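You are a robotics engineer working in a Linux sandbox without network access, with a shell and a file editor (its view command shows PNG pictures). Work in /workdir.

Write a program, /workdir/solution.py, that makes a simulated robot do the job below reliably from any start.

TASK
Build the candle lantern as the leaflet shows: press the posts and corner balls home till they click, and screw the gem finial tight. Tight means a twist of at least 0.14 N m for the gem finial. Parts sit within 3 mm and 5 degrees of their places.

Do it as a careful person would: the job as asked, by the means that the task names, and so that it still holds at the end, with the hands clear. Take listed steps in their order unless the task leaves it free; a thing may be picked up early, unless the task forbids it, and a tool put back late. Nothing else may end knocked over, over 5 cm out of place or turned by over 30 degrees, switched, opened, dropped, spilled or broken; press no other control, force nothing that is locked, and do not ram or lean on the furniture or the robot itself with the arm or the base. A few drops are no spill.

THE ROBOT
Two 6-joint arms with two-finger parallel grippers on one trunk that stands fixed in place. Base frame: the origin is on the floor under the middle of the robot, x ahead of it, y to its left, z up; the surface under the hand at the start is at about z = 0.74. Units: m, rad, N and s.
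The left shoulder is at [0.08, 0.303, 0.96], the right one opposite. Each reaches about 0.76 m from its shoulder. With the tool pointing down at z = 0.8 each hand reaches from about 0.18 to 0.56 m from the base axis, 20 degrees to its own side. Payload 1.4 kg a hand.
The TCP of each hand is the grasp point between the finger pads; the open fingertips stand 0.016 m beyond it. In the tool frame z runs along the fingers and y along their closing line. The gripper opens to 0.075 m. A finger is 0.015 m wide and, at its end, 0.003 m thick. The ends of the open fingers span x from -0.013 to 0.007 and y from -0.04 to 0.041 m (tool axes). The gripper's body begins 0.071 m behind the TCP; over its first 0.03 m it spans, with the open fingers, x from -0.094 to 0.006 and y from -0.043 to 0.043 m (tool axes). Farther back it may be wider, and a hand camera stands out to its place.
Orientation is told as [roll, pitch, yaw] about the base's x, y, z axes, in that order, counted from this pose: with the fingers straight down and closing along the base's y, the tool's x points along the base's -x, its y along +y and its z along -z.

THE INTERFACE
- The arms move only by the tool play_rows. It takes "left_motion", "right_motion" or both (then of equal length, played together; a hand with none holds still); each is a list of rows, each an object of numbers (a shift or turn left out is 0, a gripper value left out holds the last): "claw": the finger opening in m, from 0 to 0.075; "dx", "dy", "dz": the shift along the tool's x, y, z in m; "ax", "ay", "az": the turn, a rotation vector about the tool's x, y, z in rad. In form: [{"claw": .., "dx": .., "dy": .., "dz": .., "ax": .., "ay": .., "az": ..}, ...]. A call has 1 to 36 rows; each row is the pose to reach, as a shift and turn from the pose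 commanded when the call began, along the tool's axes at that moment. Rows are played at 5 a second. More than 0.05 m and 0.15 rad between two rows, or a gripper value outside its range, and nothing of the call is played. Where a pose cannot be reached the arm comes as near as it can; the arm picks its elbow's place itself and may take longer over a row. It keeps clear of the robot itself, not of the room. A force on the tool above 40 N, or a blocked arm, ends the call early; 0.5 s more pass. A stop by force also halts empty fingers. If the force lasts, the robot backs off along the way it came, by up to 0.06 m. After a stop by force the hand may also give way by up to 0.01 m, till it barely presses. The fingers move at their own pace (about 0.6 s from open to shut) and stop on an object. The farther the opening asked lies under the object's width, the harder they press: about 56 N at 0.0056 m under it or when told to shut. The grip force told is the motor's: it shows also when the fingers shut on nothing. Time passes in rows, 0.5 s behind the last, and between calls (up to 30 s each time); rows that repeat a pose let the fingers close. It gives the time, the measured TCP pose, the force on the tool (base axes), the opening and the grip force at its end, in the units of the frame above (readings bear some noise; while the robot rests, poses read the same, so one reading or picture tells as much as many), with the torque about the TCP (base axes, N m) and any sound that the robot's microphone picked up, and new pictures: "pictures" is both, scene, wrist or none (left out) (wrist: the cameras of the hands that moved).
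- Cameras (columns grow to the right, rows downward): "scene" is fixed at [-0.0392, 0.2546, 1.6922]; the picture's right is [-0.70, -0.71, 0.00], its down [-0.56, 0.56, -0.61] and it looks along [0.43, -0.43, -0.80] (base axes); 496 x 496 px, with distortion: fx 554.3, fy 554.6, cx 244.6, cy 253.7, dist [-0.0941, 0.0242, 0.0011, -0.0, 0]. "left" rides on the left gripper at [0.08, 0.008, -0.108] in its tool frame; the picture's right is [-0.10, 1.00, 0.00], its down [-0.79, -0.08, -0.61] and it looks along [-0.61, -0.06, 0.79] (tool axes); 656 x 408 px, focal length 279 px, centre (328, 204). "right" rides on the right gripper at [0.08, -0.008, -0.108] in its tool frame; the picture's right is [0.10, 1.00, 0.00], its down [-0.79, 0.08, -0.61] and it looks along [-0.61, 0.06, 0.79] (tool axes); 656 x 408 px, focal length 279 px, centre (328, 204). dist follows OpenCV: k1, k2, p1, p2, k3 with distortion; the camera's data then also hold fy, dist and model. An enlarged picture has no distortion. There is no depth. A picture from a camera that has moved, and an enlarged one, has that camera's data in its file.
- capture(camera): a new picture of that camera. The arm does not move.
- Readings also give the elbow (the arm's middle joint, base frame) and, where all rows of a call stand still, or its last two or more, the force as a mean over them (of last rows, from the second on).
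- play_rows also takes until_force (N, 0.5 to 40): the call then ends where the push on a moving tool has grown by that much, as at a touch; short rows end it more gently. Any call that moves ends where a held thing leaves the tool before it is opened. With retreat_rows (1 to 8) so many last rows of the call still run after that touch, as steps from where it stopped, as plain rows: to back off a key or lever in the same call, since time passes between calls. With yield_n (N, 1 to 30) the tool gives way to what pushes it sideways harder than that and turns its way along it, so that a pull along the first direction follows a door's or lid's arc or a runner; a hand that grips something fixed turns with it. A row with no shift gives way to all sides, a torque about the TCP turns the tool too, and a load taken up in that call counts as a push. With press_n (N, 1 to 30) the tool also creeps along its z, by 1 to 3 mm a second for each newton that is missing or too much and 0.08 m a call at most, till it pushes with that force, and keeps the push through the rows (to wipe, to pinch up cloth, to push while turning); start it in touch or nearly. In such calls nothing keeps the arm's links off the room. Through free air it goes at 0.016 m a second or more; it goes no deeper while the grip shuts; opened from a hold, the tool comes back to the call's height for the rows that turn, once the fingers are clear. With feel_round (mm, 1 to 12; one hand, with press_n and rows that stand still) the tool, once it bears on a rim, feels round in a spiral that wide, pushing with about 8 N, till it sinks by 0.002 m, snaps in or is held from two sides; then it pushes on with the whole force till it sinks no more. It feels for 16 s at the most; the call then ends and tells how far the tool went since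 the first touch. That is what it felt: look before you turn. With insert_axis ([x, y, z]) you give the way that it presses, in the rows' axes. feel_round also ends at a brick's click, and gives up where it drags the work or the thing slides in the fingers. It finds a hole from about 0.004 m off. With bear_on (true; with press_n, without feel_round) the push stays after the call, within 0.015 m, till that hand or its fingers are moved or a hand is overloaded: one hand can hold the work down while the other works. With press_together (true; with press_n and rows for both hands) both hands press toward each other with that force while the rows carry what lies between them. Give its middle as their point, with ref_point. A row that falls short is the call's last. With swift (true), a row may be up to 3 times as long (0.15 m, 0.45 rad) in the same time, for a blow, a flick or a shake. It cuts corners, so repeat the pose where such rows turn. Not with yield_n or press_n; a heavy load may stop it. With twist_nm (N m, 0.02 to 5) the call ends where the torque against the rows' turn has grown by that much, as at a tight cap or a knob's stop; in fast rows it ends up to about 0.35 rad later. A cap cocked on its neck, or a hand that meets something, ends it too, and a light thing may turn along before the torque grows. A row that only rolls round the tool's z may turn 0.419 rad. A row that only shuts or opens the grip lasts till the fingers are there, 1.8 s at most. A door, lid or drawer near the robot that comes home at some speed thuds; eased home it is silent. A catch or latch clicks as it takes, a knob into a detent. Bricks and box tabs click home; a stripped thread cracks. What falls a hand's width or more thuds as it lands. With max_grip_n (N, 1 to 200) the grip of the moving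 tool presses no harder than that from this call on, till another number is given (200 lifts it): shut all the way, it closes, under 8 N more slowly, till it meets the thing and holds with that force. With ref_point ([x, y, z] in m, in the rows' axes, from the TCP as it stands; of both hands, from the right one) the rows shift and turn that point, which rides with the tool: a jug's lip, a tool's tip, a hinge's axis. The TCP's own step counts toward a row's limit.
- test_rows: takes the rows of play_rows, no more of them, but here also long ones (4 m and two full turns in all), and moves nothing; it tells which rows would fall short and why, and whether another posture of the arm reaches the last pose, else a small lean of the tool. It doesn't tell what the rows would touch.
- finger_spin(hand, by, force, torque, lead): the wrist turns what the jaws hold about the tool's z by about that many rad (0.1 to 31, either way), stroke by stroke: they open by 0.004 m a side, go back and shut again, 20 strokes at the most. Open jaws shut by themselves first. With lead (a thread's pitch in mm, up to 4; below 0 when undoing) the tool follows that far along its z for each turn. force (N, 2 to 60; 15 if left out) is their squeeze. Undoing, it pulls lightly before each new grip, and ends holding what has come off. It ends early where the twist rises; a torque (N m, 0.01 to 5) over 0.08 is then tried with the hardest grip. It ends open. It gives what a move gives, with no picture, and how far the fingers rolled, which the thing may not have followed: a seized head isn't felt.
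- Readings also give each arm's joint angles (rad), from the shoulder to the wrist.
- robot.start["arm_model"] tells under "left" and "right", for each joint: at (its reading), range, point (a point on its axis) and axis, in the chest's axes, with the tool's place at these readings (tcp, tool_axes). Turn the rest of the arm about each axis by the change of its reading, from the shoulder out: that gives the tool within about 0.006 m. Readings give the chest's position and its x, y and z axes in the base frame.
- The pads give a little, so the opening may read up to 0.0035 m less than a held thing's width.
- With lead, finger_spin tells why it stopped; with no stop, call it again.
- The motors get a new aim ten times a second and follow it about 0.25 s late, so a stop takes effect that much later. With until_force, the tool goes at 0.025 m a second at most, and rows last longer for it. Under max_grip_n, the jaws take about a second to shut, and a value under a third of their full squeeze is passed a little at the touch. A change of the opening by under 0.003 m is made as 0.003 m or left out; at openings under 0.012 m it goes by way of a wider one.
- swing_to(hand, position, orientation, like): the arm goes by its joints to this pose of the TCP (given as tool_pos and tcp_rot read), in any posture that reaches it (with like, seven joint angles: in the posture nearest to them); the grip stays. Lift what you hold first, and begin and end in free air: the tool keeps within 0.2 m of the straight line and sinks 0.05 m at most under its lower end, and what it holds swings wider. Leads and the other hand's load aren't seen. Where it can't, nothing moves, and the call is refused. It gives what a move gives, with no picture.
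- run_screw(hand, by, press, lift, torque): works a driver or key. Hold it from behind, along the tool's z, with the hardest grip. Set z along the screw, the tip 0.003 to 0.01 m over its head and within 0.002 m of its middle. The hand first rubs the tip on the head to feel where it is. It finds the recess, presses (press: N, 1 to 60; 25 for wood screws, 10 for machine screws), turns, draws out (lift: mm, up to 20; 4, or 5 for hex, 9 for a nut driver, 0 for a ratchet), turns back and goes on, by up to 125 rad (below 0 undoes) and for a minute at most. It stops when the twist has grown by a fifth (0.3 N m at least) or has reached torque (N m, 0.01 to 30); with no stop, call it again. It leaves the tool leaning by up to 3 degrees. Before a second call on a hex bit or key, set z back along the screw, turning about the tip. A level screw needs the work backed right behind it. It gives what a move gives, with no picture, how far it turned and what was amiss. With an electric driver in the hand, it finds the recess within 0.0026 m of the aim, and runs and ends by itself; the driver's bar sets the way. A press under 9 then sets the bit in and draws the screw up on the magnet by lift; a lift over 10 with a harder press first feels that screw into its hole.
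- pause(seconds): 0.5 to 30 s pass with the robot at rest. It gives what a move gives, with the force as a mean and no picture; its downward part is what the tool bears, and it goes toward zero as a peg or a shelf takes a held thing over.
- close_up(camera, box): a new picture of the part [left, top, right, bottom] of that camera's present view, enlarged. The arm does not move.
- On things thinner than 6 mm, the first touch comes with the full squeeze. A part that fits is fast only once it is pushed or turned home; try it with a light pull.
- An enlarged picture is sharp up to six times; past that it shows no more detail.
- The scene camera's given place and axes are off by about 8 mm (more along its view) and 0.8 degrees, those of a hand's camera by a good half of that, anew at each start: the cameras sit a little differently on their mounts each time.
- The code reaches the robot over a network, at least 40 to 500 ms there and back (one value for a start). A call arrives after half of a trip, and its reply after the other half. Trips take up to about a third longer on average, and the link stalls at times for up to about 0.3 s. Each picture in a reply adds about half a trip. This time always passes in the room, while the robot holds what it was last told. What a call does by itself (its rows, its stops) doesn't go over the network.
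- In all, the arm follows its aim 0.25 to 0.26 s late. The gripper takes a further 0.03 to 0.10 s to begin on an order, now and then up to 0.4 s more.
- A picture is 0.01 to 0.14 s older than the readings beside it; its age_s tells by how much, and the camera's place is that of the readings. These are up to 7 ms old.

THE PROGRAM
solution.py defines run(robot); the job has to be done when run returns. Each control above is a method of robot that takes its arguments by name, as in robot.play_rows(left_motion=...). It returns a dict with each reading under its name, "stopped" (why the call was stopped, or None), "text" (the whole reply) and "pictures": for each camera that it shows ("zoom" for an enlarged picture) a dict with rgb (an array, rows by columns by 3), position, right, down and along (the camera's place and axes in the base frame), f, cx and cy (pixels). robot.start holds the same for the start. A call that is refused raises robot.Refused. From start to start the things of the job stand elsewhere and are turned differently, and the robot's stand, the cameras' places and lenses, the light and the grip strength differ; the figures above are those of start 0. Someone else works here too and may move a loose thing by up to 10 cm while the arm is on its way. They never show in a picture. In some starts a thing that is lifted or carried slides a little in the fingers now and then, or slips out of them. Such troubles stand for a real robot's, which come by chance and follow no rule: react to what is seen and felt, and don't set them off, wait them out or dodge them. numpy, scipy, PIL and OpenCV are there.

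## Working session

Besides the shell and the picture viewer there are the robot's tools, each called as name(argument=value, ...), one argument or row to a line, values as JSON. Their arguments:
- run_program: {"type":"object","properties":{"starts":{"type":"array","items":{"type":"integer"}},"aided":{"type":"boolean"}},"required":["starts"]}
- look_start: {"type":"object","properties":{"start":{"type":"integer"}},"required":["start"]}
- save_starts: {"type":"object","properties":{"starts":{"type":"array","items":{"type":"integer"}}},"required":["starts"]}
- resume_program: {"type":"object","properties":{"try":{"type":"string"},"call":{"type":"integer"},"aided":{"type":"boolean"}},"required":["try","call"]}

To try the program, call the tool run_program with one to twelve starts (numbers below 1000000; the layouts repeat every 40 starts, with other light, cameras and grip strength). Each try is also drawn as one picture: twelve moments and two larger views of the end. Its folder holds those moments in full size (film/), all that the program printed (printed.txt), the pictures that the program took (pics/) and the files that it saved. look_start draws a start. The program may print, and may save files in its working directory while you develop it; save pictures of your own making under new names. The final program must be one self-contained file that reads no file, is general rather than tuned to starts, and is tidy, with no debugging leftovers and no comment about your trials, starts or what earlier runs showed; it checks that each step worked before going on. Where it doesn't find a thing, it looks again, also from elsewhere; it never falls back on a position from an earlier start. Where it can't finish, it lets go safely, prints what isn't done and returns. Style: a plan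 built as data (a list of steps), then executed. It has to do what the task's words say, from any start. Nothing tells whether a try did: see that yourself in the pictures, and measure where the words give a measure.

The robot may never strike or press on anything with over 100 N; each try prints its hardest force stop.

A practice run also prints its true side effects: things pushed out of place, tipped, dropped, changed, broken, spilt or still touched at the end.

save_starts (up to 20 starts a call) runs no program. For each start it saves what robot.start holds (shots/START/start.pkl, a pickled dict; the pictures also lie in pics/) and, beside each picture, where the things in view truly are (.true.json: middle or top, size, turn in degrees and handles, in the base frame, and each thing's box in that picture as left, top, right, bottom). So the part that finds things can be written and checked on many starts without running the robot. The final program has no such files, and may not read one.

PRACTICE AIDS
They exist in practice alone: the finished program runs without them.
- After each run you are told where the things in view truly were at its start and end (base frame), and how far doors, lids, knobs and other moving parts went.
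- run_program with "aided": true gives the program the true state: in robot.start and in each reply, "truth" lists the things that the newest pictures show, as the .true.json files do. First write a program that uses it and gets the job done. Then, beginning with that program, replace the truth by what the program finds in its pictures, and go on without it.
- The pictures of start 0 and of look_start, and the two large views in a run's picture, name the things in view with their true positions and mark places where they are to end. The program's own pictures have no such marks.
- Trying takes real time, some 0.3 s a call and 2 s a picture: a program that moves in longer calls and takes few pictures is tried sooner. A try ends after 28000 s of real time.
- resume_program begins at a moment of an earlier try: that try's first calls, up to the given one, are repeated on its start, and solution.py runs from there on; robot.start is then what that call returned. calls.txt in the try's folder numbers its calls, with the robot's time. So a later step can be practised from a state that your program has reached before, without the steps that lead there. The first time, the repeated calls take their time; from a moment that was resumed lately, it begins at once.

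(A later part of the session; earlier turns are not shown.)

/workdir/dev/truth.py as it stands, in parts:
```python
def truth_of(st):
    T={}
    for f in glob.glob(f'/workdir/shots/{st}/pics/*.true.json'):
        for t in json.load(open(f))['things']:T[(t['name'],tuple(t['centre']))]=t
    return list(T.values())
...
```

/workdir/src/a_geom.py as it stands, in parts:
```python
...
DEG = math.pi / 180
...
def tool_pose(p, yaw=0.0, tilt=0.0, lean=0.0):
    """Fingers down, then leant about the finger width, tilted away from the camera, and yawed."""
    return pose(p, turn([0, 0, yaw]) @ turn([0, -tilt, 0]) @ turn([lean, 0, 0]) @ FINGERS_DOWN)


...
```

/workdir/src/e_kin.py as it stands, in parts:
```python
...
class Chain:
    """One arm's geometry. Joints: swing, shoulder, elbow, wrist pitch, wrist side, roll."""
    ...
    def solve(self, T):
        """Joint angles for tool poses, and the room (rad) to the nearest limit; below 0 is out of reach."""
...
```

```bash
cd /workdir && cat src/g_arm.py src/h_room.py dev/load.py dev/truth.py dev/t14.py dev/ex2.py dev/e8.py mont.py
```

```text
# ---------------------------------------------------------------------------
# An arm: its readings, its true pose as far as it is known, and its motions
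# ---------------------------------------------------------------------------

ROW_KEYS = ("dx", "dy", "dz", "ax", "ay", "az")
WIDEST = 75 * MM
LINK_MASSES = (1.2, 0.8, 0.45, 0.4, 0.4)
WOBBLE = 0.0025
# Mean and deviation of the errors between readings and truth.
JOINT_ERRORS = np.vstack([
    [(0, WOBBLE)] * 6,                                                # what the terms below leave over
    [(0, 0.03)] * 6,                                                  # zero offsets
    [(0, 0), (0.004, 0.002), (0.004, 0.002), (0.014, 0.006), (0.014, 0.006), (0, 0)],  # give under weight
    [(0, 0), (0.002, 0.003), (0.002, 0.003), (0.002, 0.003), (0.002, 0.003), (0, 0)],  # play
    [(0, 0.005)] * 12])                                               # eccentricity
FRAME_ERRORS = np.vstack([
    [(0, 0.003)] * 3, [(0, 0.008), (-0.014, 0.008), (0, 0.008)],      # the arm's foot
    [(0, 0.002)] * 3, [(0, 0.001)] * 3])                              # link lengths, hand


class Trouble(Exception):
    """A step did not go as planned."""


class Arm:
    def __init__(self, robot, belief, name):
        self.robot, self.belief, self.name = robot, belief, name
        self.chain = Chain(robot.start["arm_model"][name], np.array(robot.start["chest position"]))
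        errors = np.vstack([JOINT_ERRORS, FRAME_ERRORS])
        self.errors, self.slot = errors[:, 0], belief.add(self, np.diag(errors[:, 1] ** 2))
        self.read = read_pose(robot.start, name)
        self.q, self.known = self.chain.solve(self.read)[0], None
        self.lens = Lens(robot.start["pictures"][name])
        self.mount = inv(self.read) @ self.lens.read_pose
        self.camera = Body(belief)
        self.camera.put(self, self.mount, spread(4 * MM, 0.45 * DEG))
        self.held, self.sounds = None, ""
        self.hear(robot.start)

    def truly(self, q):
        """The true tool pose at joint readings q, and its Jacobian by the errors."""
        points, axes, T = self.chain.frames(q)
        centres = np.vstack([(points[1:4] + points[2:5]) / 2, points[4] + np.outer([0.03, 0.09], T[:3, 2])])
        moments = np.cross(centres[None] - points[:, None], -9.81 * UP) * np.array(LINK_MASSES)[:, None]
        load = (np.triu(np.einsum("jki,ji->jk", moments, axes), -1)).sum(1)
        terms = np.hstack([np.diag(t) for t in (np.ones(6), np.ones(6), load, np.tanh(load / 0.1), np.sin(q), np.cos(q))])
        points, axes, T = self.chain.frames(q + terms @ self.errors[:len(JOINT_ERRORS)])
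        shifts = np.hstack([unit(points[2:5] - points[1:4]).T, T[:3, :3]])
        frame = np.hstack([carry(pose(self.chain.base), T), np.vstack([shifts, 0 * shifts])])
        joints = np.vstack([np.cross(axes, T[:3, 3] - points).T, axes.T])
        return nudged(T, frame @ self.errors[len(JOINT_ERRORS):]), np.hstack([joints @ terms, frame])

    def pose(self):
        self.known = self.known or self.truly(self.q)
        return self.known[0]

    def jacobian(self):
        self.pose()
        J = self.belief.jacobian()
        J[:, self.slot] = self.known[1]
        return J

    def absorb(self, step):
        self.errors, self.known = self.errors + step, None

    def joints_for(self, T):
        """The joint readings at which the tool truly is at T, and their room to the limits."""
        read = T
        for _ in range(3):
            q = self.chain.solve(read)[0]
            read = nudged(self.chain.tool(q), gap(T, self.truly(q)[0]))
        return self.chain.solve(read)

    def sense(self, read):
        q = self.chain.solve(read)[0]
        way = np.linalg.norm(q - self.q)
        keep = math.exp(-way / 0.35 - 0.08 * min(1, way / 0.01))
        wobble = slice(self.slot.start, self.slot.start + 6)
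        self.belief.restate(wobble, keep * np.eye(len(self.belief.cov))[wobble], np.eye(6) * (1 - keep ** 2) * WOBBLE ** 2)
        self.errors[:6] *= keep
        self.read, self.q, self.known = read, q, None

    def hear(self, reply):
        self.sense(read_pose(reply, self.name))
        self.opening, self.reply = reply[self.name + "_opening"], reply
        self.force = np.array(reply[self.name + "_force"])
        self.sounds += str(reply.get("sound") or "")
        return reply

    def rows(self, reads, claw=None):
        rows = []
        for read in reads:
            step = inv(self.read) @ read
            rows.append(dict(zip(ROW_KEYS, np.r_[step[:3, 3], turn_of(step[:3, :3])].tolist())))
            if claw is not None:
                rows[-1]["claw"] = float(np.clip(claw, 0, WIDEST))
        return rows

    def play(self, reads, claw=None, **options):
        """Plays poses, given as they would be read, until a call is stopped."""
        for first in range(0, len(reads), 36):
            motion = {self.name + "_motion": self.rows(reads[first:first + 36], claw)}
            if self.hear(self.robot.play_rows(**motion, **options))["stopped"]:
                break
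        return self.reply["stopped"]

    def swing(self, corners, claw=None, pace=1.0):
        """Goes through joint postures, easing in and out."""
        corners = np.vstack([self.q, corners])
        fine = np.vstack([np.linspace(a, b, 40) for a, b in zip(corners, corners[1:])])
        reads = self.chain.tool(fine)
        shifts = np.linalg.norm(np.diff(reads[:, :3, 3], axis=0), axis=1) / 0.036
        turns = Rotation.from_matrix(reads[1:, :3, :3] @ reads[:-1, :3, :3].transpose(0, 2, 1)).magnitude() / 0.125
        way = np.r_[0, np.cumsum(np.maximum(shifts, turns) / pace)]
        speeds = np.r_[0.5, np.ones(max(0, math.ceil(way[-1] - 1.25))), 0.5, 0.25]
        marks = np.cumsum(speeds) / speeds.sum() * way[-1]
        return self.play(self.chain.tool(np.array([np.interp(marks, way, joint) for joint in fine.T]).T), claw)

    def glide(self, T, stride=12 * MM, claw=None, **options):
        """Takes the tool straight to where it truly is at T."""
        start, step = self.pose(), gap(T, self.pose())
        count = math.ceil(max(np.linalg.norm(step[:3]) / stride, np.linalg.norm(step[3:]) / 0.1, 0.1))
        joints = [self.joints_for(nudged(start, step * (k + 1) / count))[0] for k in range(count)]
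        return self.play(self.chain.tool(np.array(joints)), claw, **options)

    def grip(self, claw):
        return self.play([self.read] * 2, claw)

    def shoot(self, points=None, most=4.0):
        """A picture, enlarged around points of the room if any are given."""
        zoom = 1
        if points is not None:
            pixels = self.lens.project(moved(inv(self.camera.pose()), points))
            size = np.array([self.lens.width, self.lens.height])
            low, high = np.clip(pixels.min(0), 0, size), np.clip(pixels.max(0), 0, size)
            zoom = min(most, (size / (high - low + 16)).min())
        if zoom > 1.1:
            corner = np.clip((low + high - size / zoom) / 2, 0, size - size / zoom)
            reply = self.robot.close_up(camera=self.name, box=np.r_[corner, corner + size / zoom].tolist())
        else:
            reply = self.robot.capture(camera=self.name)
        picture = Picture(reply["pictures"]["zoom" if zoom > 1.1 else self.name])
        self.sense(picture.read_pose @ inv(self.mount))
        return picture


# ---------------------------------------------------------------------------
# Clearance and paths
# ---------------------------------------------------------------------------

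CELL = 2.5 * MM
GRID_CORNER, GRID_SIZE = np.array([-0.15, -0.95]), np.array([420, 760])
MARGINS = np.array([0, 1, 2, 4, 6, 8, 12, 18, 24])
STAND = Shape().solid(box_corners((-80, 152), (-442, 442), (740, 862)))
NEVER = 1e6


@functools.lru_cache(maxsize=None)
def hand_spheres(opening):
    """Spheres (x, y, z, radius) in the tool frame that cover the hand at an opening in whole mm."""
    spheres = []
    for z in (16, 11, 5, -2, -11, -20, -28, -35, -48):
        back, inner, outer = (np.interp(-z, -FINGER[:, 0], FINGER[:, k]) for k in (1, 2, 3))
        for x in np.linspace(back, FINGER_FRONT, min(7, 2 + int((FINGER_FRONT - back) / 10))):
            faces = (inner, outer) if x in (back, FINGER_FRONT) else (outer,)
            spheres += [(x, side * (opening / 2 + y), z, 0) for side in (1, -1) for y in faces]
    half = max(46, opening / 2 + 24) - 14
    spheres += [(x, y, -68, 18) for x in np.linspace(-82, -8, 4) for y in np.linspace(-half, half, 4)]
    spheres += [(-52, 0, -100, 40), (-44, 0, -135, 34), (-44, 0, -170, 36), (-44, 0, -200, 36)]
    spheres += [(0, 0, -130, 10), (25, 0, -125, 10), (50, 0, -120, 10), (84, 0, -112, 24)]
    return np.array(spheres) * MM


def cover(kind, T):
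    """Spheres that stand for a part at pose T."""
    corners = kind.corners[ConvexHull(kind.corners).vertices]
    points = np.array([(a + (b - a) * k / 4) for a, b in itertools.combinations(corners, 2) for k in range(5)])
    points = points[np.unique(np.round(points / (14 * MM)), axis=0, return_index=True)[1]]
    return np.c_[moved(T, np.vstack([corners, points[kind.shape.distance(points) < MM]])), np.zeros(
        len(corners) + (kind.shape.distance(points) < MM).sum())]


class Room:
    """Height maps of the given (shape, pose) pairs on the table, widened by each of the margins."""

    def __init__(self, things, other=None):
        self.other = other
        heights = np.full(GRID_SIZE, TABLE, np.float32)
        for shape, T in things + [(STAND, np.eye(4))]:
            for planes, corners in zip(shape.solids, shape.corners):
                self.paint(heights, planes @ inv(T), moved(T, corners))
        maps = [heights]
        for grow in np.diff(MARGINS):
            maps.append(cv2.dilate(maps[-1], cv2.getStructuringElement(cv2.MORPH_ELLIPSE, (2 * grow + 1,) * 2)))
        self.maps = np.stack(maps, -1).reshape(-1, len(maps))

    @staticmethod
    def paint(heights, planes, corners):
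        low, high = (np.clip((bound[:2] - GRID_CORNER) / CELL + pad, 0, GRID_SIZE).astype(int)
                     for bound, pad in ((corners.min(0), -1), (corners.max(0), 3)))
        cells = np.stack(np.mgrid[low[0]:high[0], low[1]:high[1]], -1) * CELL + GRID_CORNER
        rise = np.where(np.abs(planes[:, 2]) < 1e-4, 1e-4, planes[:, 2])
        bounds = -(cells @ planes[:, :2].T + planes[:, 3] - 0.4 * CELL * np.linalg.norm(planes[:, :2], axis=1)) / rise
        top = np.where(rise > 0, bounds, corners[:, 2].max()).min(-1)
        bottom = np.where(rise < 0, bounds, corners[:, 2].min()).max(-1)
        patch = heights[low[0]:high[0], low[1]:high[1]]
        patch[:] = np.maximum(patch, np.where(top >= bottom, top, 0))

    def heights(self, points):
        cells = np.clip(np.rint((points[..., :2] - GRID_CORNER) / CELL), 0, GRID_SIZE - 1).astype(np.int32)
        return self.maps[cells[..., 0] * GRID_SIZE[1] + cells[..., 1]]

    def clearance(self, chain, q, spheres):
        """The least distance of the arm, with these spheres in its tool frame, to anything, at each posture."""
        joints, _, T = chain.frames(q)
        limbs = joints[:, 3:4] + (joints[:, 2:3] - joints[:, 3:4]) * np.array([0, 0.2, 0.4, 0.6])[:, None]
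        points = np.concatenate([spheres[:, :3] @ T[:, :3, :3].transpose(0, 2, 1) + T[:, None, :3, 3], limbs], 1)
        radii = np.r_[spheres[:, 3], [38 * MM] * 4]
        free = np.minimum(points[..., 2:].astype(np.float32) - self.heights(points), (MARGINS + 0.4) * CELL).max(-1)
        if self.other:
            shape, place, limbs = self.other
            near = np.linalg.norm(T[:, :3, 3] - place[:3, 3], axis=1) < 0.55
            there = points[near].reshape(-1, 3)
            apart = np.minimum(shape.distance(moved(inv(place), there)),
                               (np.linalg.norm(there[:, None] - limbs[:, :3], axis=-1) - limbs[:, 3]).min(1))
            free[near] = np.minimum(free[near], apart.reshape(-1, len(radii)))
        return (free - radii).min(1)

    def costs(self, chain, tools, spheres, lifts=(), least=0.3 * MM):
        """How awkward each tool pose is, if it must also be reached when shifted by each of the lifts."""
        shape, tools = tools.shape[:-2], tools.reshape(-1, 4, 4)
        q, room = chain.solve(tools)
        for lift in lifts:
            room = np.minimum(room, chain.solve(lift(tools))[1])
        costs = np.full(len(tools), NEVER)
        reached = np.flatnonzero((room > 0.07) & (tools[:, 2, 3] - 0.12 * tools[:, 2, 2] > TABLE + 0.05))
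        for batch in np.array_split(reached, 1 + len(reached) // 500):
            if len(batch):
                free = self.clearance(chain, q[batch], spheres)
                costs[batch] = np.where(free > least, 4 * MM / (np.abs(free) + MM) + 0.012 / room[batch] ** 2
                                        + 0.1 * q[batch, 4] ** 2, NEVER)
        return costs.reshape(shape)

    def passes(self, chain, a, b, spheres, ends):
        """Whether the joint motion from a to b keeps clear; ends are (tool position, clearance) allowed near them."""
        count = 3 + int(np.abs(b - a).max() / 0.025)
        q = np.linspace(a, b, count)
        at = chain.tool(q)[:, :3, 3]
        wanted = np.min([free + 0.2 * np.linalg.norm(at - end, axis=1) - 1.5 * MM for end, free in ends], axis=0)
        return (self.clearance(chain, q, spheres) >= np.minimum(wanted, 19 * MM)).all()

    def path(self, chain, start, goal, spheres, rng):
        """Postures that lead from start to goal, found on a small road map whose edges are checked on demand."""
        nodes = np.array([start, goal])
        tools = chain.tool(nodes)
        ends = list(zip(tools[:, :3, 3], self.clearance(chain, nodes, spheres)))
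        if self.passes(chain, start, goal, spheres, ends):
            return [goal]
        for T, q in zip(tools, nodes):
            inward = unit((chain.base - T[:3, 3]) * [1, 1, 0])
            above = [raised(T, h) for h in (0.02, 0.04, 0.07, 0.1, 0.14, 0.18, 0.23)]
            above += [nudged(T, np.r_[UP * rng.uniform(0.02, 0.3) + inward * rng.uniform(-0.05, 0.15) + rng.normal(0, 0.02, 3),
                                      np.cross(UP, inward) * rng.uniform(0, 0.5)]) for _ in range(20)]
            postures, room = chain.solve(np.array(above))
            nodes = np.vstack([nodes, postures[room > 0.03], [[q[0], 0.1, 1.3, 1.1, 0, 0], [q[0], 0.1, 1.4, 1.3, 0, q[5]]]])
        nodes = np.vstack([nodes[:2], nodes[2:][self.clearance(chain, nodes[2:], spheres) > 0]])
        at = chain.tool(nodes)[:, :3, 3]
        lengths = (np.linalg.norm(at[:, None] - at, axis=-1) + 0.15 * np.linalg.norm(nodes[:, None] - nodes, axis=-1) + 0.04)
        checked = {}
        while True:
            distance, before = dijkstra(lengths, indices=0, return_predecessors=True)
            if distance[1] > NEVER / 2:
                return None
            route = [1]
            while route[0]:
                route.insert(0, before[route[0]])
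            for a, b in zip(route, route[1:]):
                if (a, b) not in checked:
                    checked[a, b] = self.passes(chain, nodes[a], nodes[b], spheres, ends)
                if not checked[a, b]:
                    lengths[a, b] = NEVER
                    break
            else:
                return list(nodes[route[1:]])
import pickle,time,glob,json,sys
for f in sorted(glob.glob('/workdir/src/*.py'))+['/workdir/dev/geo0.py']:exec(compile(open(f).read(),f,'exec'))
def bgr(p,g=.8):return (255*((p['rgb'] if isinstance(p,dict) else p.rgb)[:,:,::-1]/255.)**g).astype(np.uint8)
U=np.array([MM]*3+[DEG]*3)
def truth_of(st):
    T={}
    for f in glob.glob(f'/workdir/shots/{st}/pics/*.true.json'):
        for t in json.load(open(f))['things']:T[(t['name'],tuple(t['centre']))]=t
    return list(T.values())
KN={'lantern plinth':PLINTH,'top frame':FRAME,'grooved post':POST,'mirror pane':PANE,'lattice pane':PANE,'candle cup':CUP,'battery candle':CANDLE,'lantern roof':ROOF,'gem finial':FINIAL}
def truth_pose(t):
    k=KN.get(t['name'],BALL);R=turn(UP*t['yaw']*DEG)
    return k,pose(t['centre'],R)@pose(-k.middle)
exec(open('/workdir/dev/load.py').read());exec(open('dev/truth.py').read())
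S=pickle.load(open('shots/0/start.pkl','rb'));ch={h:Chain(S['arm_model'][h],np.array([0,0,.96])) for h in('left','right')}
def up(h):return lambda T:pose(UP*h)@T
def back(T):return T@pose([0,0,-.045])
for st in range(20):
    t0=time.time();tr=truth_of(st);P=sorted([t for t in tr if 'post' in t['name']],key=lambda t:t['centre'][0])
    things=[truth_pose(t) for t in tr if 'post' not in t['name'] and 'pane' not in t['name']]
    if len(P)<4:print(st,'posts',len(P));continue
    F=pose([*np.mean([t['centre'][:2] for t in P],0),.74])@yawed((P[0]['yaw']+90)*DEG)
    posts=[(POST,F@pose([x*MM,0,.022])) for x in RACK_PLACES];panes=[(PANE,F@pose([x*MM,.12,.008])@yawed(math.pi/2)) for x in RACK_PLACES]
    wall=Shape().solid([(x,y,z) for y in(-900,900) for x,z in((155,0),(293,260),(400,0),(400,260))])
    things+=posts+panes;fixed=[(RACK.shape,F),(wall,pose(F[:3,3]))]
    L=[T for k,T in things if k is PLINTH][0];L=min((L@s for s in PLINTH.turns),key=lambda T:-T[0,1])
    cs=sorted(CORNERS,key=lambda c:-moved(L,[*(c*.05),0])[0])
    seats=[(CUP,pose([0,0,.021])),(CANDLE,pose([0,0,.025]))]+[(POST,pose([*(c*.05),.021])) for c in cs]+[(PANE,yawed(a*math.pi/2)@pose([0,.05,.021])) for a in(0,1,3,2)]+[(FRAME,pose([0,0,.119]))]+[(BALL,pose([*(c*.053),.141])) for c in cs]+[(ROOF,pose([0,0,.133])),(FINIAL,pose([0,0,.167]))]
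    built=[];out=[]
    for k,seat in seats:
        src=[i for i,(kk,T) in enumerate(things) if kk is k]
        room=Room([(kk.shape,T) for kk,T in things]+fixed+built);sp=hand_spheres(round(k.width/MM)+14);sp2=hand_spheres(round(k.width/MM)+6)
        if not src:built.append((k.shape,L@seat));continue
        i=src[0];T=things[i][1];best=(NEVER,'-',0);tl=np.arccos(-k.grasps[:,2,2]);use=np.flatnonzero(tl<1.3);G=k.grasps[use]
        for h in ch:
            pk=room.costs(ch[h],T@k.turns[:,None]@G,sp,[back,up(.03)]).min(0)
            pl=room.costs(ch[h],L@seat@k.turns[:,None]@G,sp2,[up(k.entry+.015)]).min(0)
            c=pk+pl+k.awkward[use]+(tl[use]/.6)**2;j=c.argmin()
            if c[j]<best[0]:best=(c[j],h[0],round(math.degrees(math.atan2(G[j][0,2],-G[j][2,2]))))
        out.append('%s%d(%.0f)'%(best[1],best[2],best[0]) if best[0]<NEVER else 'XX');built.append((k.shape,L@seat));things.pop(i)
    print(st,' '.join(out),'%.1fs'%(time.time()-t0))
import pickle,time
np.set_printoptions(suppress=True,linewidth=200,precision=3)
class Ex:
    def __init__(s,robot):
        s.r=robot;s.last=st=robot.start;s.log=[]
        s.k={h:Chain(st['arm_model'][h],np.array([0,0,.96])) for h in('left','right')}
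        s.cmd={h:read_pose(st,h) for h in s.k}
        s.mount={h:inv(read_pose(st,h))@pose(st['pictures'][h]['position'],np.array([st['pictures'][h][n] for n in('right','down','along')]).T) for h in s.k}
        s.truth={}
        for t in st.get('truth',[]):s.truth.setdefault(t['name'],[]).append(t)
    def rows(s,h,Ts,claw=None):
        out=[]
        for T in Ts:
            D=inv(s.cmd[h])@T
            row={k:float(v) for k,v in zip(('dx','dy','dz','ax','ay','az'),np.r_[D[:3,3],turn_of(D[:3,:3])])}
            if claw is not None:row['claw']=claw
            out.append(row)
        return out
    def play(s,h,Ts,claw=None,tag='',**kw):
        while Ts:
            r=s.r.play_rows(**{h+'_motion':s.rows(h,Ts[:36],claw)},**kw)
            s.cmd[h]=Ts[:36][-1];s.last=r;Ts=Ts[36:]
            s.log.append(dict(tag=tag,h=h,cmd=s.cmd[h],r={k:v for k,v in r.items() if k!='pictures'}))
            if r['stopped']:
                print('STOPPED',tag,r['stopped']);s.cmd[h]=read_pose(r,h);break
        return r
    def go(s,h,T,claw=None,**kw):
        k=s.k[h];a=k.solve(s.cmd[h])[0];b,room=k.solve(T)
        if room<0:print('unreach',h,T[:3,3],b)
        n=1
        while True:
            Ts=list(k.tool(np.linspace(a,b,n+1)));g=np.array([gap(x,y) for x,y in zip(Ts,Ts[1:])])
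            if np.linalg.norm(g[:,:3],axis=1).max()<.04 and np.linalg.norm(g[:,3:],axis=1).max()<.14:break
            n+=1
        return s.play(h,Ts[1:]+Ts[-1:],claw,**kw)
    def line(s,h,T,step=.01,claw=None,**kw):
        g=gap(T,s.cmd[h]);n=max(1,math.ceil(max(np.linalg.norm(g[:3])/step,np.linalg.norm(g[3:])/.12)))
        return s.play(h,[nudged(s.cmd[h],g*i/n) for i in range(1,n+1)]+[T],claw,**kw)
    def err(s,h,T=None):
        g=gap(read_pose(s.last,h),s.cmd[h] if T is None else T);return np.round(g[:3]/MM,1),np.round(g[3:]/DEG,2)
    def shot(s,h,X=None,z=1,tag=''):
        if z==1:r=s.r.capture(camera=h)
        else:
            c=moved(inv(read_pose(s.last,h)@s.mount[h]),X);u,v=c[:2]/c[2]*279.2+[328,204]
            w,hh=328/z,204/z;u=min(max(u,w),656-w);v=min(max(v,hh),408-hh)
            r=s.r.close_up(camera=h,box=[u-w,v-hh,u+w,v+hh])
        p=list(r['pictures'].values())[0]
        s.log.append(dict(tag=tag,h=h,pic=p,cmd=s.cmd[h],r={k:v for k,v in s.last.items() if k!='pictures'},truth=r.get('truth')))
        return p
    def view(s,h,target,dist,yaw,tilt,pix=(328,110),lean=0):
        loc=moved(s.mount[h],unit([(pix[0]-328)/279.2,(pix[1]-204)/279.2,1])*dist)
        T=tool_pose([0,0,0],yaw*DEG,tilt*DEG,lean*DEG);T[:3,3]=np.array(target)-T[:3,:3]@loc
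        return T
    def save(s,name='log.pkl'):
        pickle.dump(dict(start=dict(s.r.start),log=s.log),open(name,'wb'))
import pickle
def run(robot):
    B=Belief();A={h:Arm(robot,B,h) for h in('left','right')};log=[]
    def snap(a,box,tag):
        r=robot.close_up(camera=a.name,box=box) if box else robot.capture(camera=a.name)
        log.append(dict(h=a.name,tag=tag,pic=list(r['pictures'].values())[0],w=a.opening,keys=list(r.keys())))
    def go(a,p,yaw=0,tilt=0,claw=None):
        q,room=a.chain.solve(tool_pose(p,yaw*DEG,tilt*DEG));st=a.swing([q],claw)
        if st or room<0:print(a.name,p,room,st)
    for h,s in(('left',1),('right',-1)):
        go(A[h],[.3,.46*s,1.02]);snap(A[h],[164,110,492,314],'fingers')
    for h,views in(('left',[(.27,.3,0),(.27,.05,0),(.36,.14,-50)]),('right',[(.27,-.52,0),(.27,-.3,0),(.27,-.05,0),(.36,-.2,50)])):
        a=A[h]
        for x,y,yaw in views:
            go(a,[x,y,1.02],yaw,0,0.012)
            for box in(None,[60,0,388,204],[268,0,596,204]):snap(a,box,'view')
        go(a,[.3,.46*(1 if h=='left' else -1),1.02])
    print(log[0]['keys'])
    pickle.dump(dict(start=dict(robot.start),log=log),open('log.pkl','wb'))
import sys
from PIL import Image, ImageDraw
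def mont(files,out,cols,scale=1.0,label=True):
    ims=[Image.open(f).convert('RGB') for f in files]
    ims=[i.resize((int(i.width*scale),int(i.height*scale)),Image.LANCZOS) for i in ims]
    w=max(i.width for i in ims);h=max(i.height for i in ims)
    rows=(len(ims)+cols-1)//cols
    M=Image.new('RGB',(w*cols,h*rows))
    d=ImageDraw.Draw(M)
    for k,i in enumerate(ims):
        M.paste(i,((k%cols)*w,(k//cols)*h))
        if label: d.text(((k%cols)*w+3,(k//cols)*h+3),'/'.join(files[k].split('/')[-3::2]),fill=(255,0,0))
    M.save(out)
if __name__=='__main__':
    mont(sys.argv[4:],sys.argv[1],int(sys.argv[2]),float(sys.argv[3]))
```

View /workdir/start0/pics/000_scene.png

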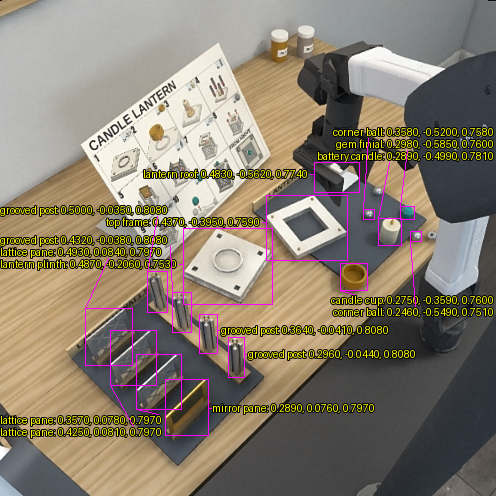

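```bash
cd /workdir && ls runs tmp pics; ls runs/001*/pics runs/002*/pics runs/003*/pics 2>/dev/null | grep png | head -80; cat dev/geo0.py
```

```text
pics:

runs:
002_start0
003_start0
004_start0
005_start10
006_start5
007_start18
007_start2
007_start3
008_start3
009_start3
009_start5
010_start3
011_start0
011_start10
011_start12
011_start14

tmp:
a.png
b.png
calib.pkl
000_left.png
000_right.png
000_scene.png
001_zoom.png
002_zoom.png
003_zoom.png
004_zoom.png
005_zoom.png
006_zoom.png
007_zoom.png
008_zoom.png
000_left.png
000_right.png
000_scene.png
# parametric shapes for measuring
CORN=[(1,1),(-1,1),(-1,-1),(1,-1)]
PAR=dict(
 plinth=dict(b=70,zb=5,h=66,zt=21,ro=31.7,ri=27.1,zr=26,s=50,sw=5.25),
 frame=dict(o=64,i=37,zt=14,s=53,pr=2.9,pz=20.6,pr2=2,pz2=21.7),
 roof=dict(b=40,zb=2,c=13,zc=26,zt=40,sr=2.5,sz=47),
 cup=dict(ro=26,ri=21,zt=24,ri2=20,z2=22.5),
 candle=dict(r=19,zt=49,fr=4,fz=55,ft=67),
 ball=dict(r=11.5,cut=8,hr=4.2,hr2=3.2,hz=1),
 finial=dict(r0=7.4,r1=13,z1=7,r2=13,z2=16,r3=6.5,z3=24),
 post=dict(h=9,g=2,g2=4,zf=94,zt=98,dr=3.5,dz=103,dr2=2,dz2=105,pw=5,pz=-10,pw2=3.5,pz2=-12),
 pane=dict(w=44,t=1.5,h=98))
def make(kind,**k):
    p=type('P',(),{**PAR[kind],**k})
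    s=Shape()
    if kind=='plinth':
        s.lathe([(0,1,0),(p.b,1,.2),(p.b,p.zb,.5),(p.h,p.zb,0),(p.h,p.zt,1),(0,p.zt,0)],4,ribs=.5)
        s.lathe([(p.h,p.zt,0),(p.ro,p.zt,.2),(p.ro,p.zr,.6),(p.ri,p.zr,.6),(p.ri,p.zt,0)],ribs=0)
        for c in CORN:s.lathe([(9,p.zt,0),(p.sw,p.zt,2),(p.sw,10,0)],4,np.array(c)*p.s,ribs=0,dark=1)
        s.block([(p.h,0),(p.h,p.zt)],4).block([(p.b,0),(p.b,p.zb)],4)
    if kind=='frame':
        s.lathe([(p.i,p.zt,0),(p.i,0,.3),(p.o,0,.5),(p.o,p.zt,1),(p.i,p.zt,1),(p.i,0,0)],4,ribs=.5)
        for n,c in enumerate(CORN):
            s.lathe([(9,p.zt,0),(p.pr,p.zt,1),(p.pr,p.pz,0),(p.pr2,p.pz2,1),(0,p.pz2,0)],0,np.array(c)*p.s)
            s.solid(box_corners((p.i,p.o),(-p.o,p.o),(0,p.zt))@turn(UP*n*math.pi/2))
    if kind=='roof':
        s.lathe([(0,0,0),(p.b,0,.3),(p.b,p.zb,1),(p.c,p.zc,.7),(p.c,p.zt,1),(0,p.zt,0)],4)
        s.lathe([(9,p.zt,0),(p.sr,p.zt,1),(p.sr,p.sz,0),(2,p.sz+1,.5),(0,p.sz+1,0)])
        s.block([(p.b,0),(p.b,p.zb),(p.c,p.zc)],4).block([(p.c,p.zc),(p.c,p.zt)],4)
    if kind=='cup':
        s.lathe([(0,0,0),(p.ro,0,.7),(p.ro,p.zt,1),(p.ri,p.zt,1),(p.ri2,p.z2,1),(p.ri2,4,0)]).block([(p.ro,0),(p.ro,p.zt-3)])
    if kind=='candle':
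        s.lathe([(0,0,0),(p.r,0,1),(p.r,p.zt,1),(0,p.zt,0)]).block([(p.r,0),(p.r,p.zt)])
        s.lathe([(1.5,p.zt+1,0),(p.fr,p.fz,0),(0.7,p.ft,0)])
    if kind=='ball':
        s.spheres.append((p.r*MM,-p.cut*MM));fr=math.sqrt(p.r**2-p.cut**2);s.spacing=1
        s.lathe([(p.hr2,0,0),(p.hr2,-p.cut+p.hz,1),(p.hr,-p.cut,1),(fr,-p.cut,1),(p.r,-2,0)],ribs=0)
    if kind=='finial':
        pr=[(0,0,0),(p.r0,0,1),(p.r1,p.z1,1),(p.r2,p.z2,1),(p.r3,p.z3,1),(0,p.z3,0)]
        s.lathe(pr,8,phase=0).block([q[:2] for q in pr[1:-1]],8,phase=0)
    if kind=='post':
        for n in range(4):
            R=turn(UP*n*math.pi/2);X,Y,Z=R.T
            def L(a,b,na,nb,w=1,d=0):s.line(R@a,R@b,na,nb,w,d)
            L([p.h,p.h,0],[p.h,p.h,p.zt],X,Y)
            for u,v,U,V in(([1,0,0],[0,1,0],X,Y),([0,1,0],[1,0,0],Y,X)):
                u=np.array(u);v=np.array(v)
                L(u*p.h+v*p.g,u*p.h+v*p.g+UP*p.zf,U,-V,.7)
                L(u*p.h+v*p.g+UP*p.zf,u*p.h+v*p.g2+UP*p.zt,U,-V+UP/2,1)
                L(u*p.h+v*p.g2+UP*p.zt,(u+v)*p.h+UP*p.zt,U,UP,2)
                L(u*p.h+v*p.g2+UP*p.zt,(u+v)*p.g2+UP*p.zt,UP,-V+UP/2,2)
                L(u*p.h+v*p.g,(u+v)*p.h,U,-UP,2)
            s.solid(np.vstack([box_corners((p.g,p.h),(p.g,p.h),(0,p.zf)),box_corners((p.g2,p.h),(p.g2,p.h),(p.zt,))])@R.T)
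        s.lathe([(9,p.zt,0),(p.dr,p.zt,1),(p.dr,p.dz,0),(p.dr2,p.dz2,1),(0,p.dz2,0)]).block([(p.dr,p.zt),(p.dr,p.dz),(p.dr2,p.dz2)])
        s.lathe([(0,p.pz2,0),(p.pw2,p.pz2,1),(p.pw,p.pz,1),(p.pw,0,0)],4).block([(4,0),(4,p.zt)],4)
    if kind=='pane':
        s.lathe([(0,0,0),(1,0,1),(1,p.h,1),(0,p.h,0)],4,stretch=(p.w,p.t)).solid(box_corners((-p.w,p.w),(-p.t,p.t),(0,p.h)))
    return s
def draw(pic,camera,items,z=1,gamma=0.8):
    im=(255*(pic.rgb[:,:,::-1]/255.)**gamma).astype(np.uint8)
    im=cv2.resize(im,None,fx=z,fy=z,interpolation=cv2.INTER_CUBIC)
    for it in items:
        shape,T,col=it[:3]
        o=Outline(pic,camera,shape,T,it[3] if len(it)>3 else (),2000)
        for u in o.pixels:cv2.circle(im,tuple(np.int32(((u+.5)*z-.5)*16)),10,col,-1,cv2.LINE_AA,4)
    return im
def grid(ims,cols):
    h=max(i.shape[0] for i in ims);w=max(i.shape[1] for i in ims)
    ims=[cv2.copyMakeBorder(i,0,h-i.shape[0],0,w-i.shape[1],0) for i in ims]
    while len(ims)%cols:ims.append(np.zeros_like(ims[0]))
    return np.vstack([np.hstack(ims[i:i+cols]) for i in range(0,len(ims),cols)])
def cam_cov(camera,T,shift,angle):
    A=np.eye(6);A[:3,3:]=-cross_matrix(T[:3,3]-camera[:3,3])
    return A@spread(shift,angle)@A.T
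np.set_printoptions(suppress=True,linewidth=200,precision=3)
PAR['fingers']=dict(w=0,xf=5.6,zt=16,t0=2.8,zk=-11,tk=7.6,zb=-40,tb=19.7,g0=0,gk=0.8,gb=2.7,xb=-6.5,xb2=-30.3,zb2=-12,g2=0.7,xf2=5.8)
make0=make
def make(kind,**k):
    if kind!='fingers':return make0(kind,**k)
    p=type('P',(),{**PAR[kind],**k});s=Shape()
    for side in(1,-1):
        m=np.array([1,side,1]);o=np.array([0,side*p.w/2,0]);X,Y,Z=np.eye(3)
        def L(a,b,na,nb,w=1):s.line(np.array(a)*m+o,np.array(b)*m+o,np.array(na)*m,np.array(nb)*m,w)
        xk=p.xf+(p.xf2-p.xf)*.4
        L([p.xf,p.g0,p.zt],[p.xf,p.t0,p.zt],X,Z,3)
        L([p.xf,p.t0,p.zt],[xk,p.tk,p.zk],X,Y)
        L([xk,p.tk,p.zk],[p.xf2,p.tb,p.zb],X,Y)
        L([p.xf,p.g0,p.zt],[xk,p.gk,p.zk],X,-Y,.3)
        L([xk,p.gk,p.zk],[p.xf2,p.gb,p.zb],X,-Y,.3)
        L([p.xb,p.g0,p.zt],[p.xb2,p.g2,p.zb2],-Y,Z-X,1)
        L([p.xb,p.g0,p.zt],[p.xf,p.g0,p.zt],-Y,Z,1)
    return s
```

```bash
cd /workdir && python mont.py tmp/a.png 3 1.0 runs/002_start0/pics/00[1-8]_zoom.png && python -c "
from PIL import Image
print(Image.open('tmp/a.png').size)"
```

```text
(1488, 1488)
```

View /workdir/tmp/a.png

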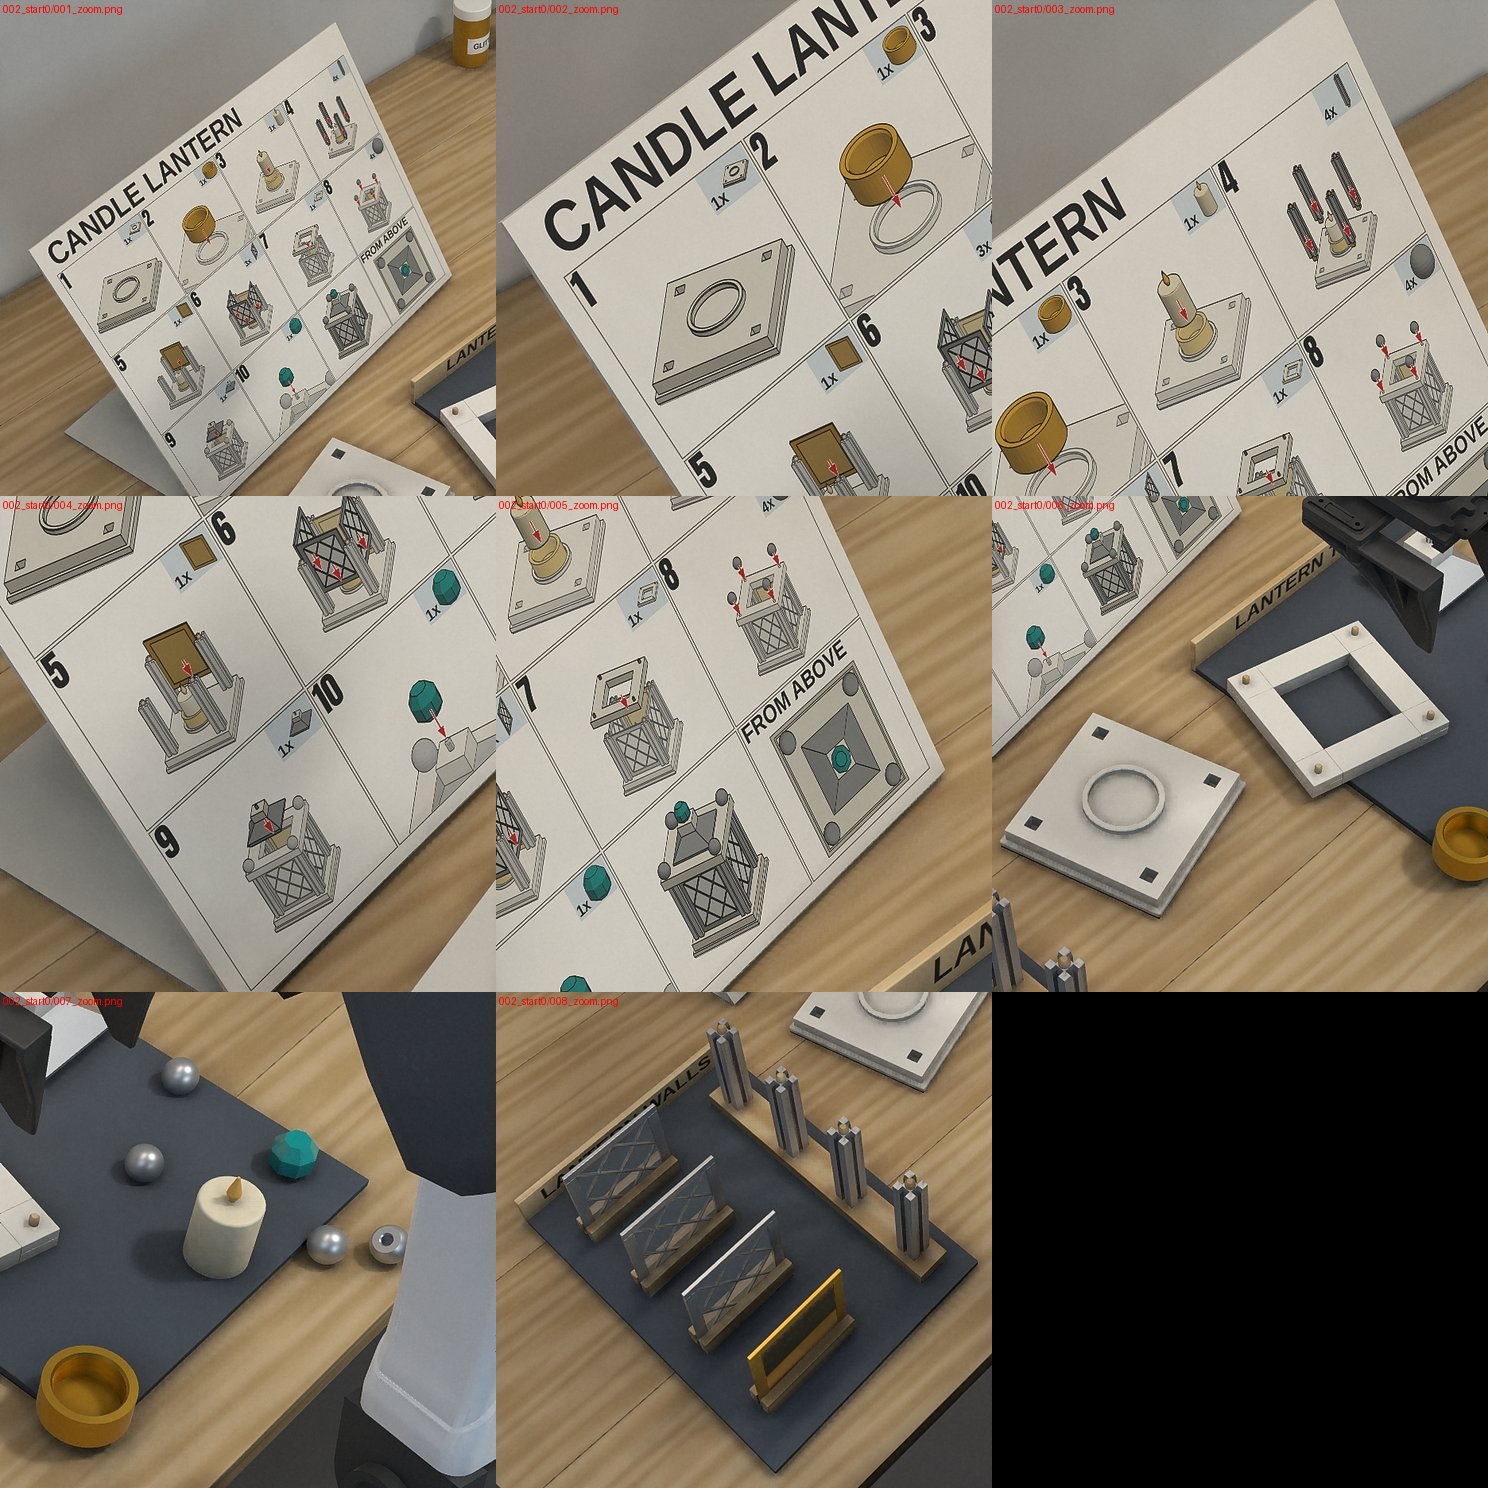

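```bash
cd /workdir && python mont.py tmp/a.png 5 0.75 $(for i in $(seq 0 19); do ls shots/$i/pics/*scene.png; done) && cat > dev/t15.py <<'E'
exec(open('/workdir/dev/load.py').read());exec(open('dev/truth.py').read())
S=pickle.load(open('shots/0/start.pkl','rb'));c=Chain(S['arm_model']['right'],np.array([0,0,.96]))
print(c.base,c.upper,c.fore,c.link,c.hand,c.low,c.high)
for tilt in(0,15,30,45):
  print(tilt,[(z,round(max([r for r in np.arange(.1,.8,.005) if c.solve(tool_pose(c.base*[1,1,0]+[r,0,z],0,tilt*DEG))[1]>.07],default=0),3)) for z in(.76,.8,.86,.9,.93,.96,.99,1.02)])
for st in range(20):
    S=pickle.load(open(f'shots/{st}/start.pkl','rb'));p=S['pictures']['scene'];tr=truth_of(st)
    pl=[t for t in tr if 'plinth' in t['name']][0];po=np.mean([t['centre'] for t in tr if 'post' in t['name']],0)
    print(st,np.round(p['position'],2),np.round(p['along'],2),round(p['f']),'plinth',pl['centre'][:2],round(pl['yaw']),'posts',po[:2].round(2))
E
python dev/t15.py
```

```text
[ 0.06 -0.3   0.96] 0.26403948568348634 0.25225770553146637 0.07400000000000007 [ 0.044 -0.     0.166] [-2.5   -1.536  0.24  -1.536 -1.536 -2.059] [2.5   2.059 3.054 1.536 1.536 2.059]
0 [(0.76, np.float64(0.475)), (0.8, np.float64(0.47)), (0.86, np.float64(0.46)), (0.9, np.float64(0.445)), (0.93, np.float64(0.42)), (0.96, np.float64(0.39)), (0.99, np.float64(0.34)), (1.02, 0)]
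15 [(0.76, np.float64(0.54)), (0.8, np.float64(0.535)), (0.86, np.float64(0.52)), (0.9, np.float64(0.505)), (0.93, np.float64(0.495)), (0.96, np.float64(0.48)), (0.99, np.float64(0.46)), (1.02, np.float64(0.435))]
30 [(0.76, np.float64(0.605)), (0.8, np.float64(0.6)), (0.86, np.float64(0.585)), (0.9, np.float64(0.575)), (0.93, np.float64(0.565)), (0.96, np.float64(0.55)), (0.99, np.float64(0.53)), (1.02, np.float64(0.515))]
45 [(0.76, np.float64(0.66)), (0.8, np.float64(0.66)), (0.86, np.float64(0.65)), (0.9, np.float64(0.64)), (0.93, np.float64(0.63)), (0.96, np.float64(0.62)), (0.99, np.float64(0.605)), (1.02, np.float64(0.59))]
0 [-0.04  0.25  1.69] [ 0.43 -0.43 -0.8 ] 554 plinth [0.487, -0.206] -164 posts [ 0.4  -0.04]
1 [ 0.25 -0.34  1.86] [ 0.17  0.17 -0.97] 418 plinth [0.4, -0.217] -141 posts [ 0.47 -0.05]
2 [ 0.28 -0.3   1.83] [ 0.18  0.14 -0.97] 446 plinth [0.4, -0.069] -82 posts [0.43 0.06]
3 [ 0.1  -0.78  1.43] [ 0.29  0.63 -0.72] 510 plinth [0.377, -0.105] 30 posts [0.36 0.05]
4 [0.03 0.18 2.12] [ 0.31 -0.29 -0.91] 609 plinth [0.511, -0.227] -9 posts [ 0.44 -0.03]
5 [-0.3  -1.52  1.41] [ 0.45  0.83 -0.34] 609 plinth [0.446, -0.132] -7 posts [0.34 0.05]
6 [0.12 0.37 1.7 ] [ 0.31 -0.56 -0.77] 536 plinth [0.436, -0.208] 13 posts [ 0.45 -0.05]
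7 [ 0.09 -0.32  1.86] [ 0.3   0.12 -0.95] 347 plinth [0.475, -0.226] 2 posts [ 0.42 -0.04]
8 [ 0.05 -0.1   2.16] [ 0.32  0.13 -0.94] 534 plinth [0.507, 0.039] 124 posts [0.5  0.21]
9 [ 0.22 -0.77  1.56] [ 0.2   0.61 -0.76] 431 plinth [0.423, -0.104] -26 posts [0.33 0.06]
10 [-0.1  -0.82  1.36] [ 0.47  0.65 -0.6 ] 449 plinth [0.312, -0.111] 157 posts [0.34 0.06]
11 [-0.07  0.25  1.64] [ 0.5  -0.41 -0.76] 570 plinth [0.47, -0.225] -4 posts [ 0.43 -0.04]
12 [ 0.18 -0.29  1.89] [ 0.31  0.04 -0.95] 436 plinth [0.508, -0.144] 27 posts [0.49 0.01]
13 [0.13 0.05 2.19] [ 0.2  -0.14 -0.97] 539 plinth [0.543, -0.099] 6 posts [0.49 0.05]
14 [0.27 0.18 1.85] [ 0.2  -0.03 -0.98] 467 plinth [0.465, 0.16] 48 posts [0.49 0.32]
15 [ 0.06 -0.51  2.1 ] [ 0.22  0.25 -0.94] 605 plinth [0.347, -0.144] -104 posts [0.33 0.01]
16 [0.06 0.07 2.15] [ 0.28 -0.14 -0.95] 554 plinth [0.431, -0.168] 87 posts [ 0.44 -0.  ]
17 [-0.01  0.24  1.7 ] [ 0.47 -0.44 -0.77] 548 plinth [0.494, -0.193] -92 posts [ 0.45 -0.04]
18 [-0.1  -1.1   1.22] [ 0.49  0.81 -0.31] 609 plinth [0.516, -0.041] -111 posts [0.45 0.12]
19 [-0.45  0.35  1.78] [ 0.61 -0.43 -0.67] 609 plinth [0.404, -0.178] -88 posts [ 0.38 -0.04]
```

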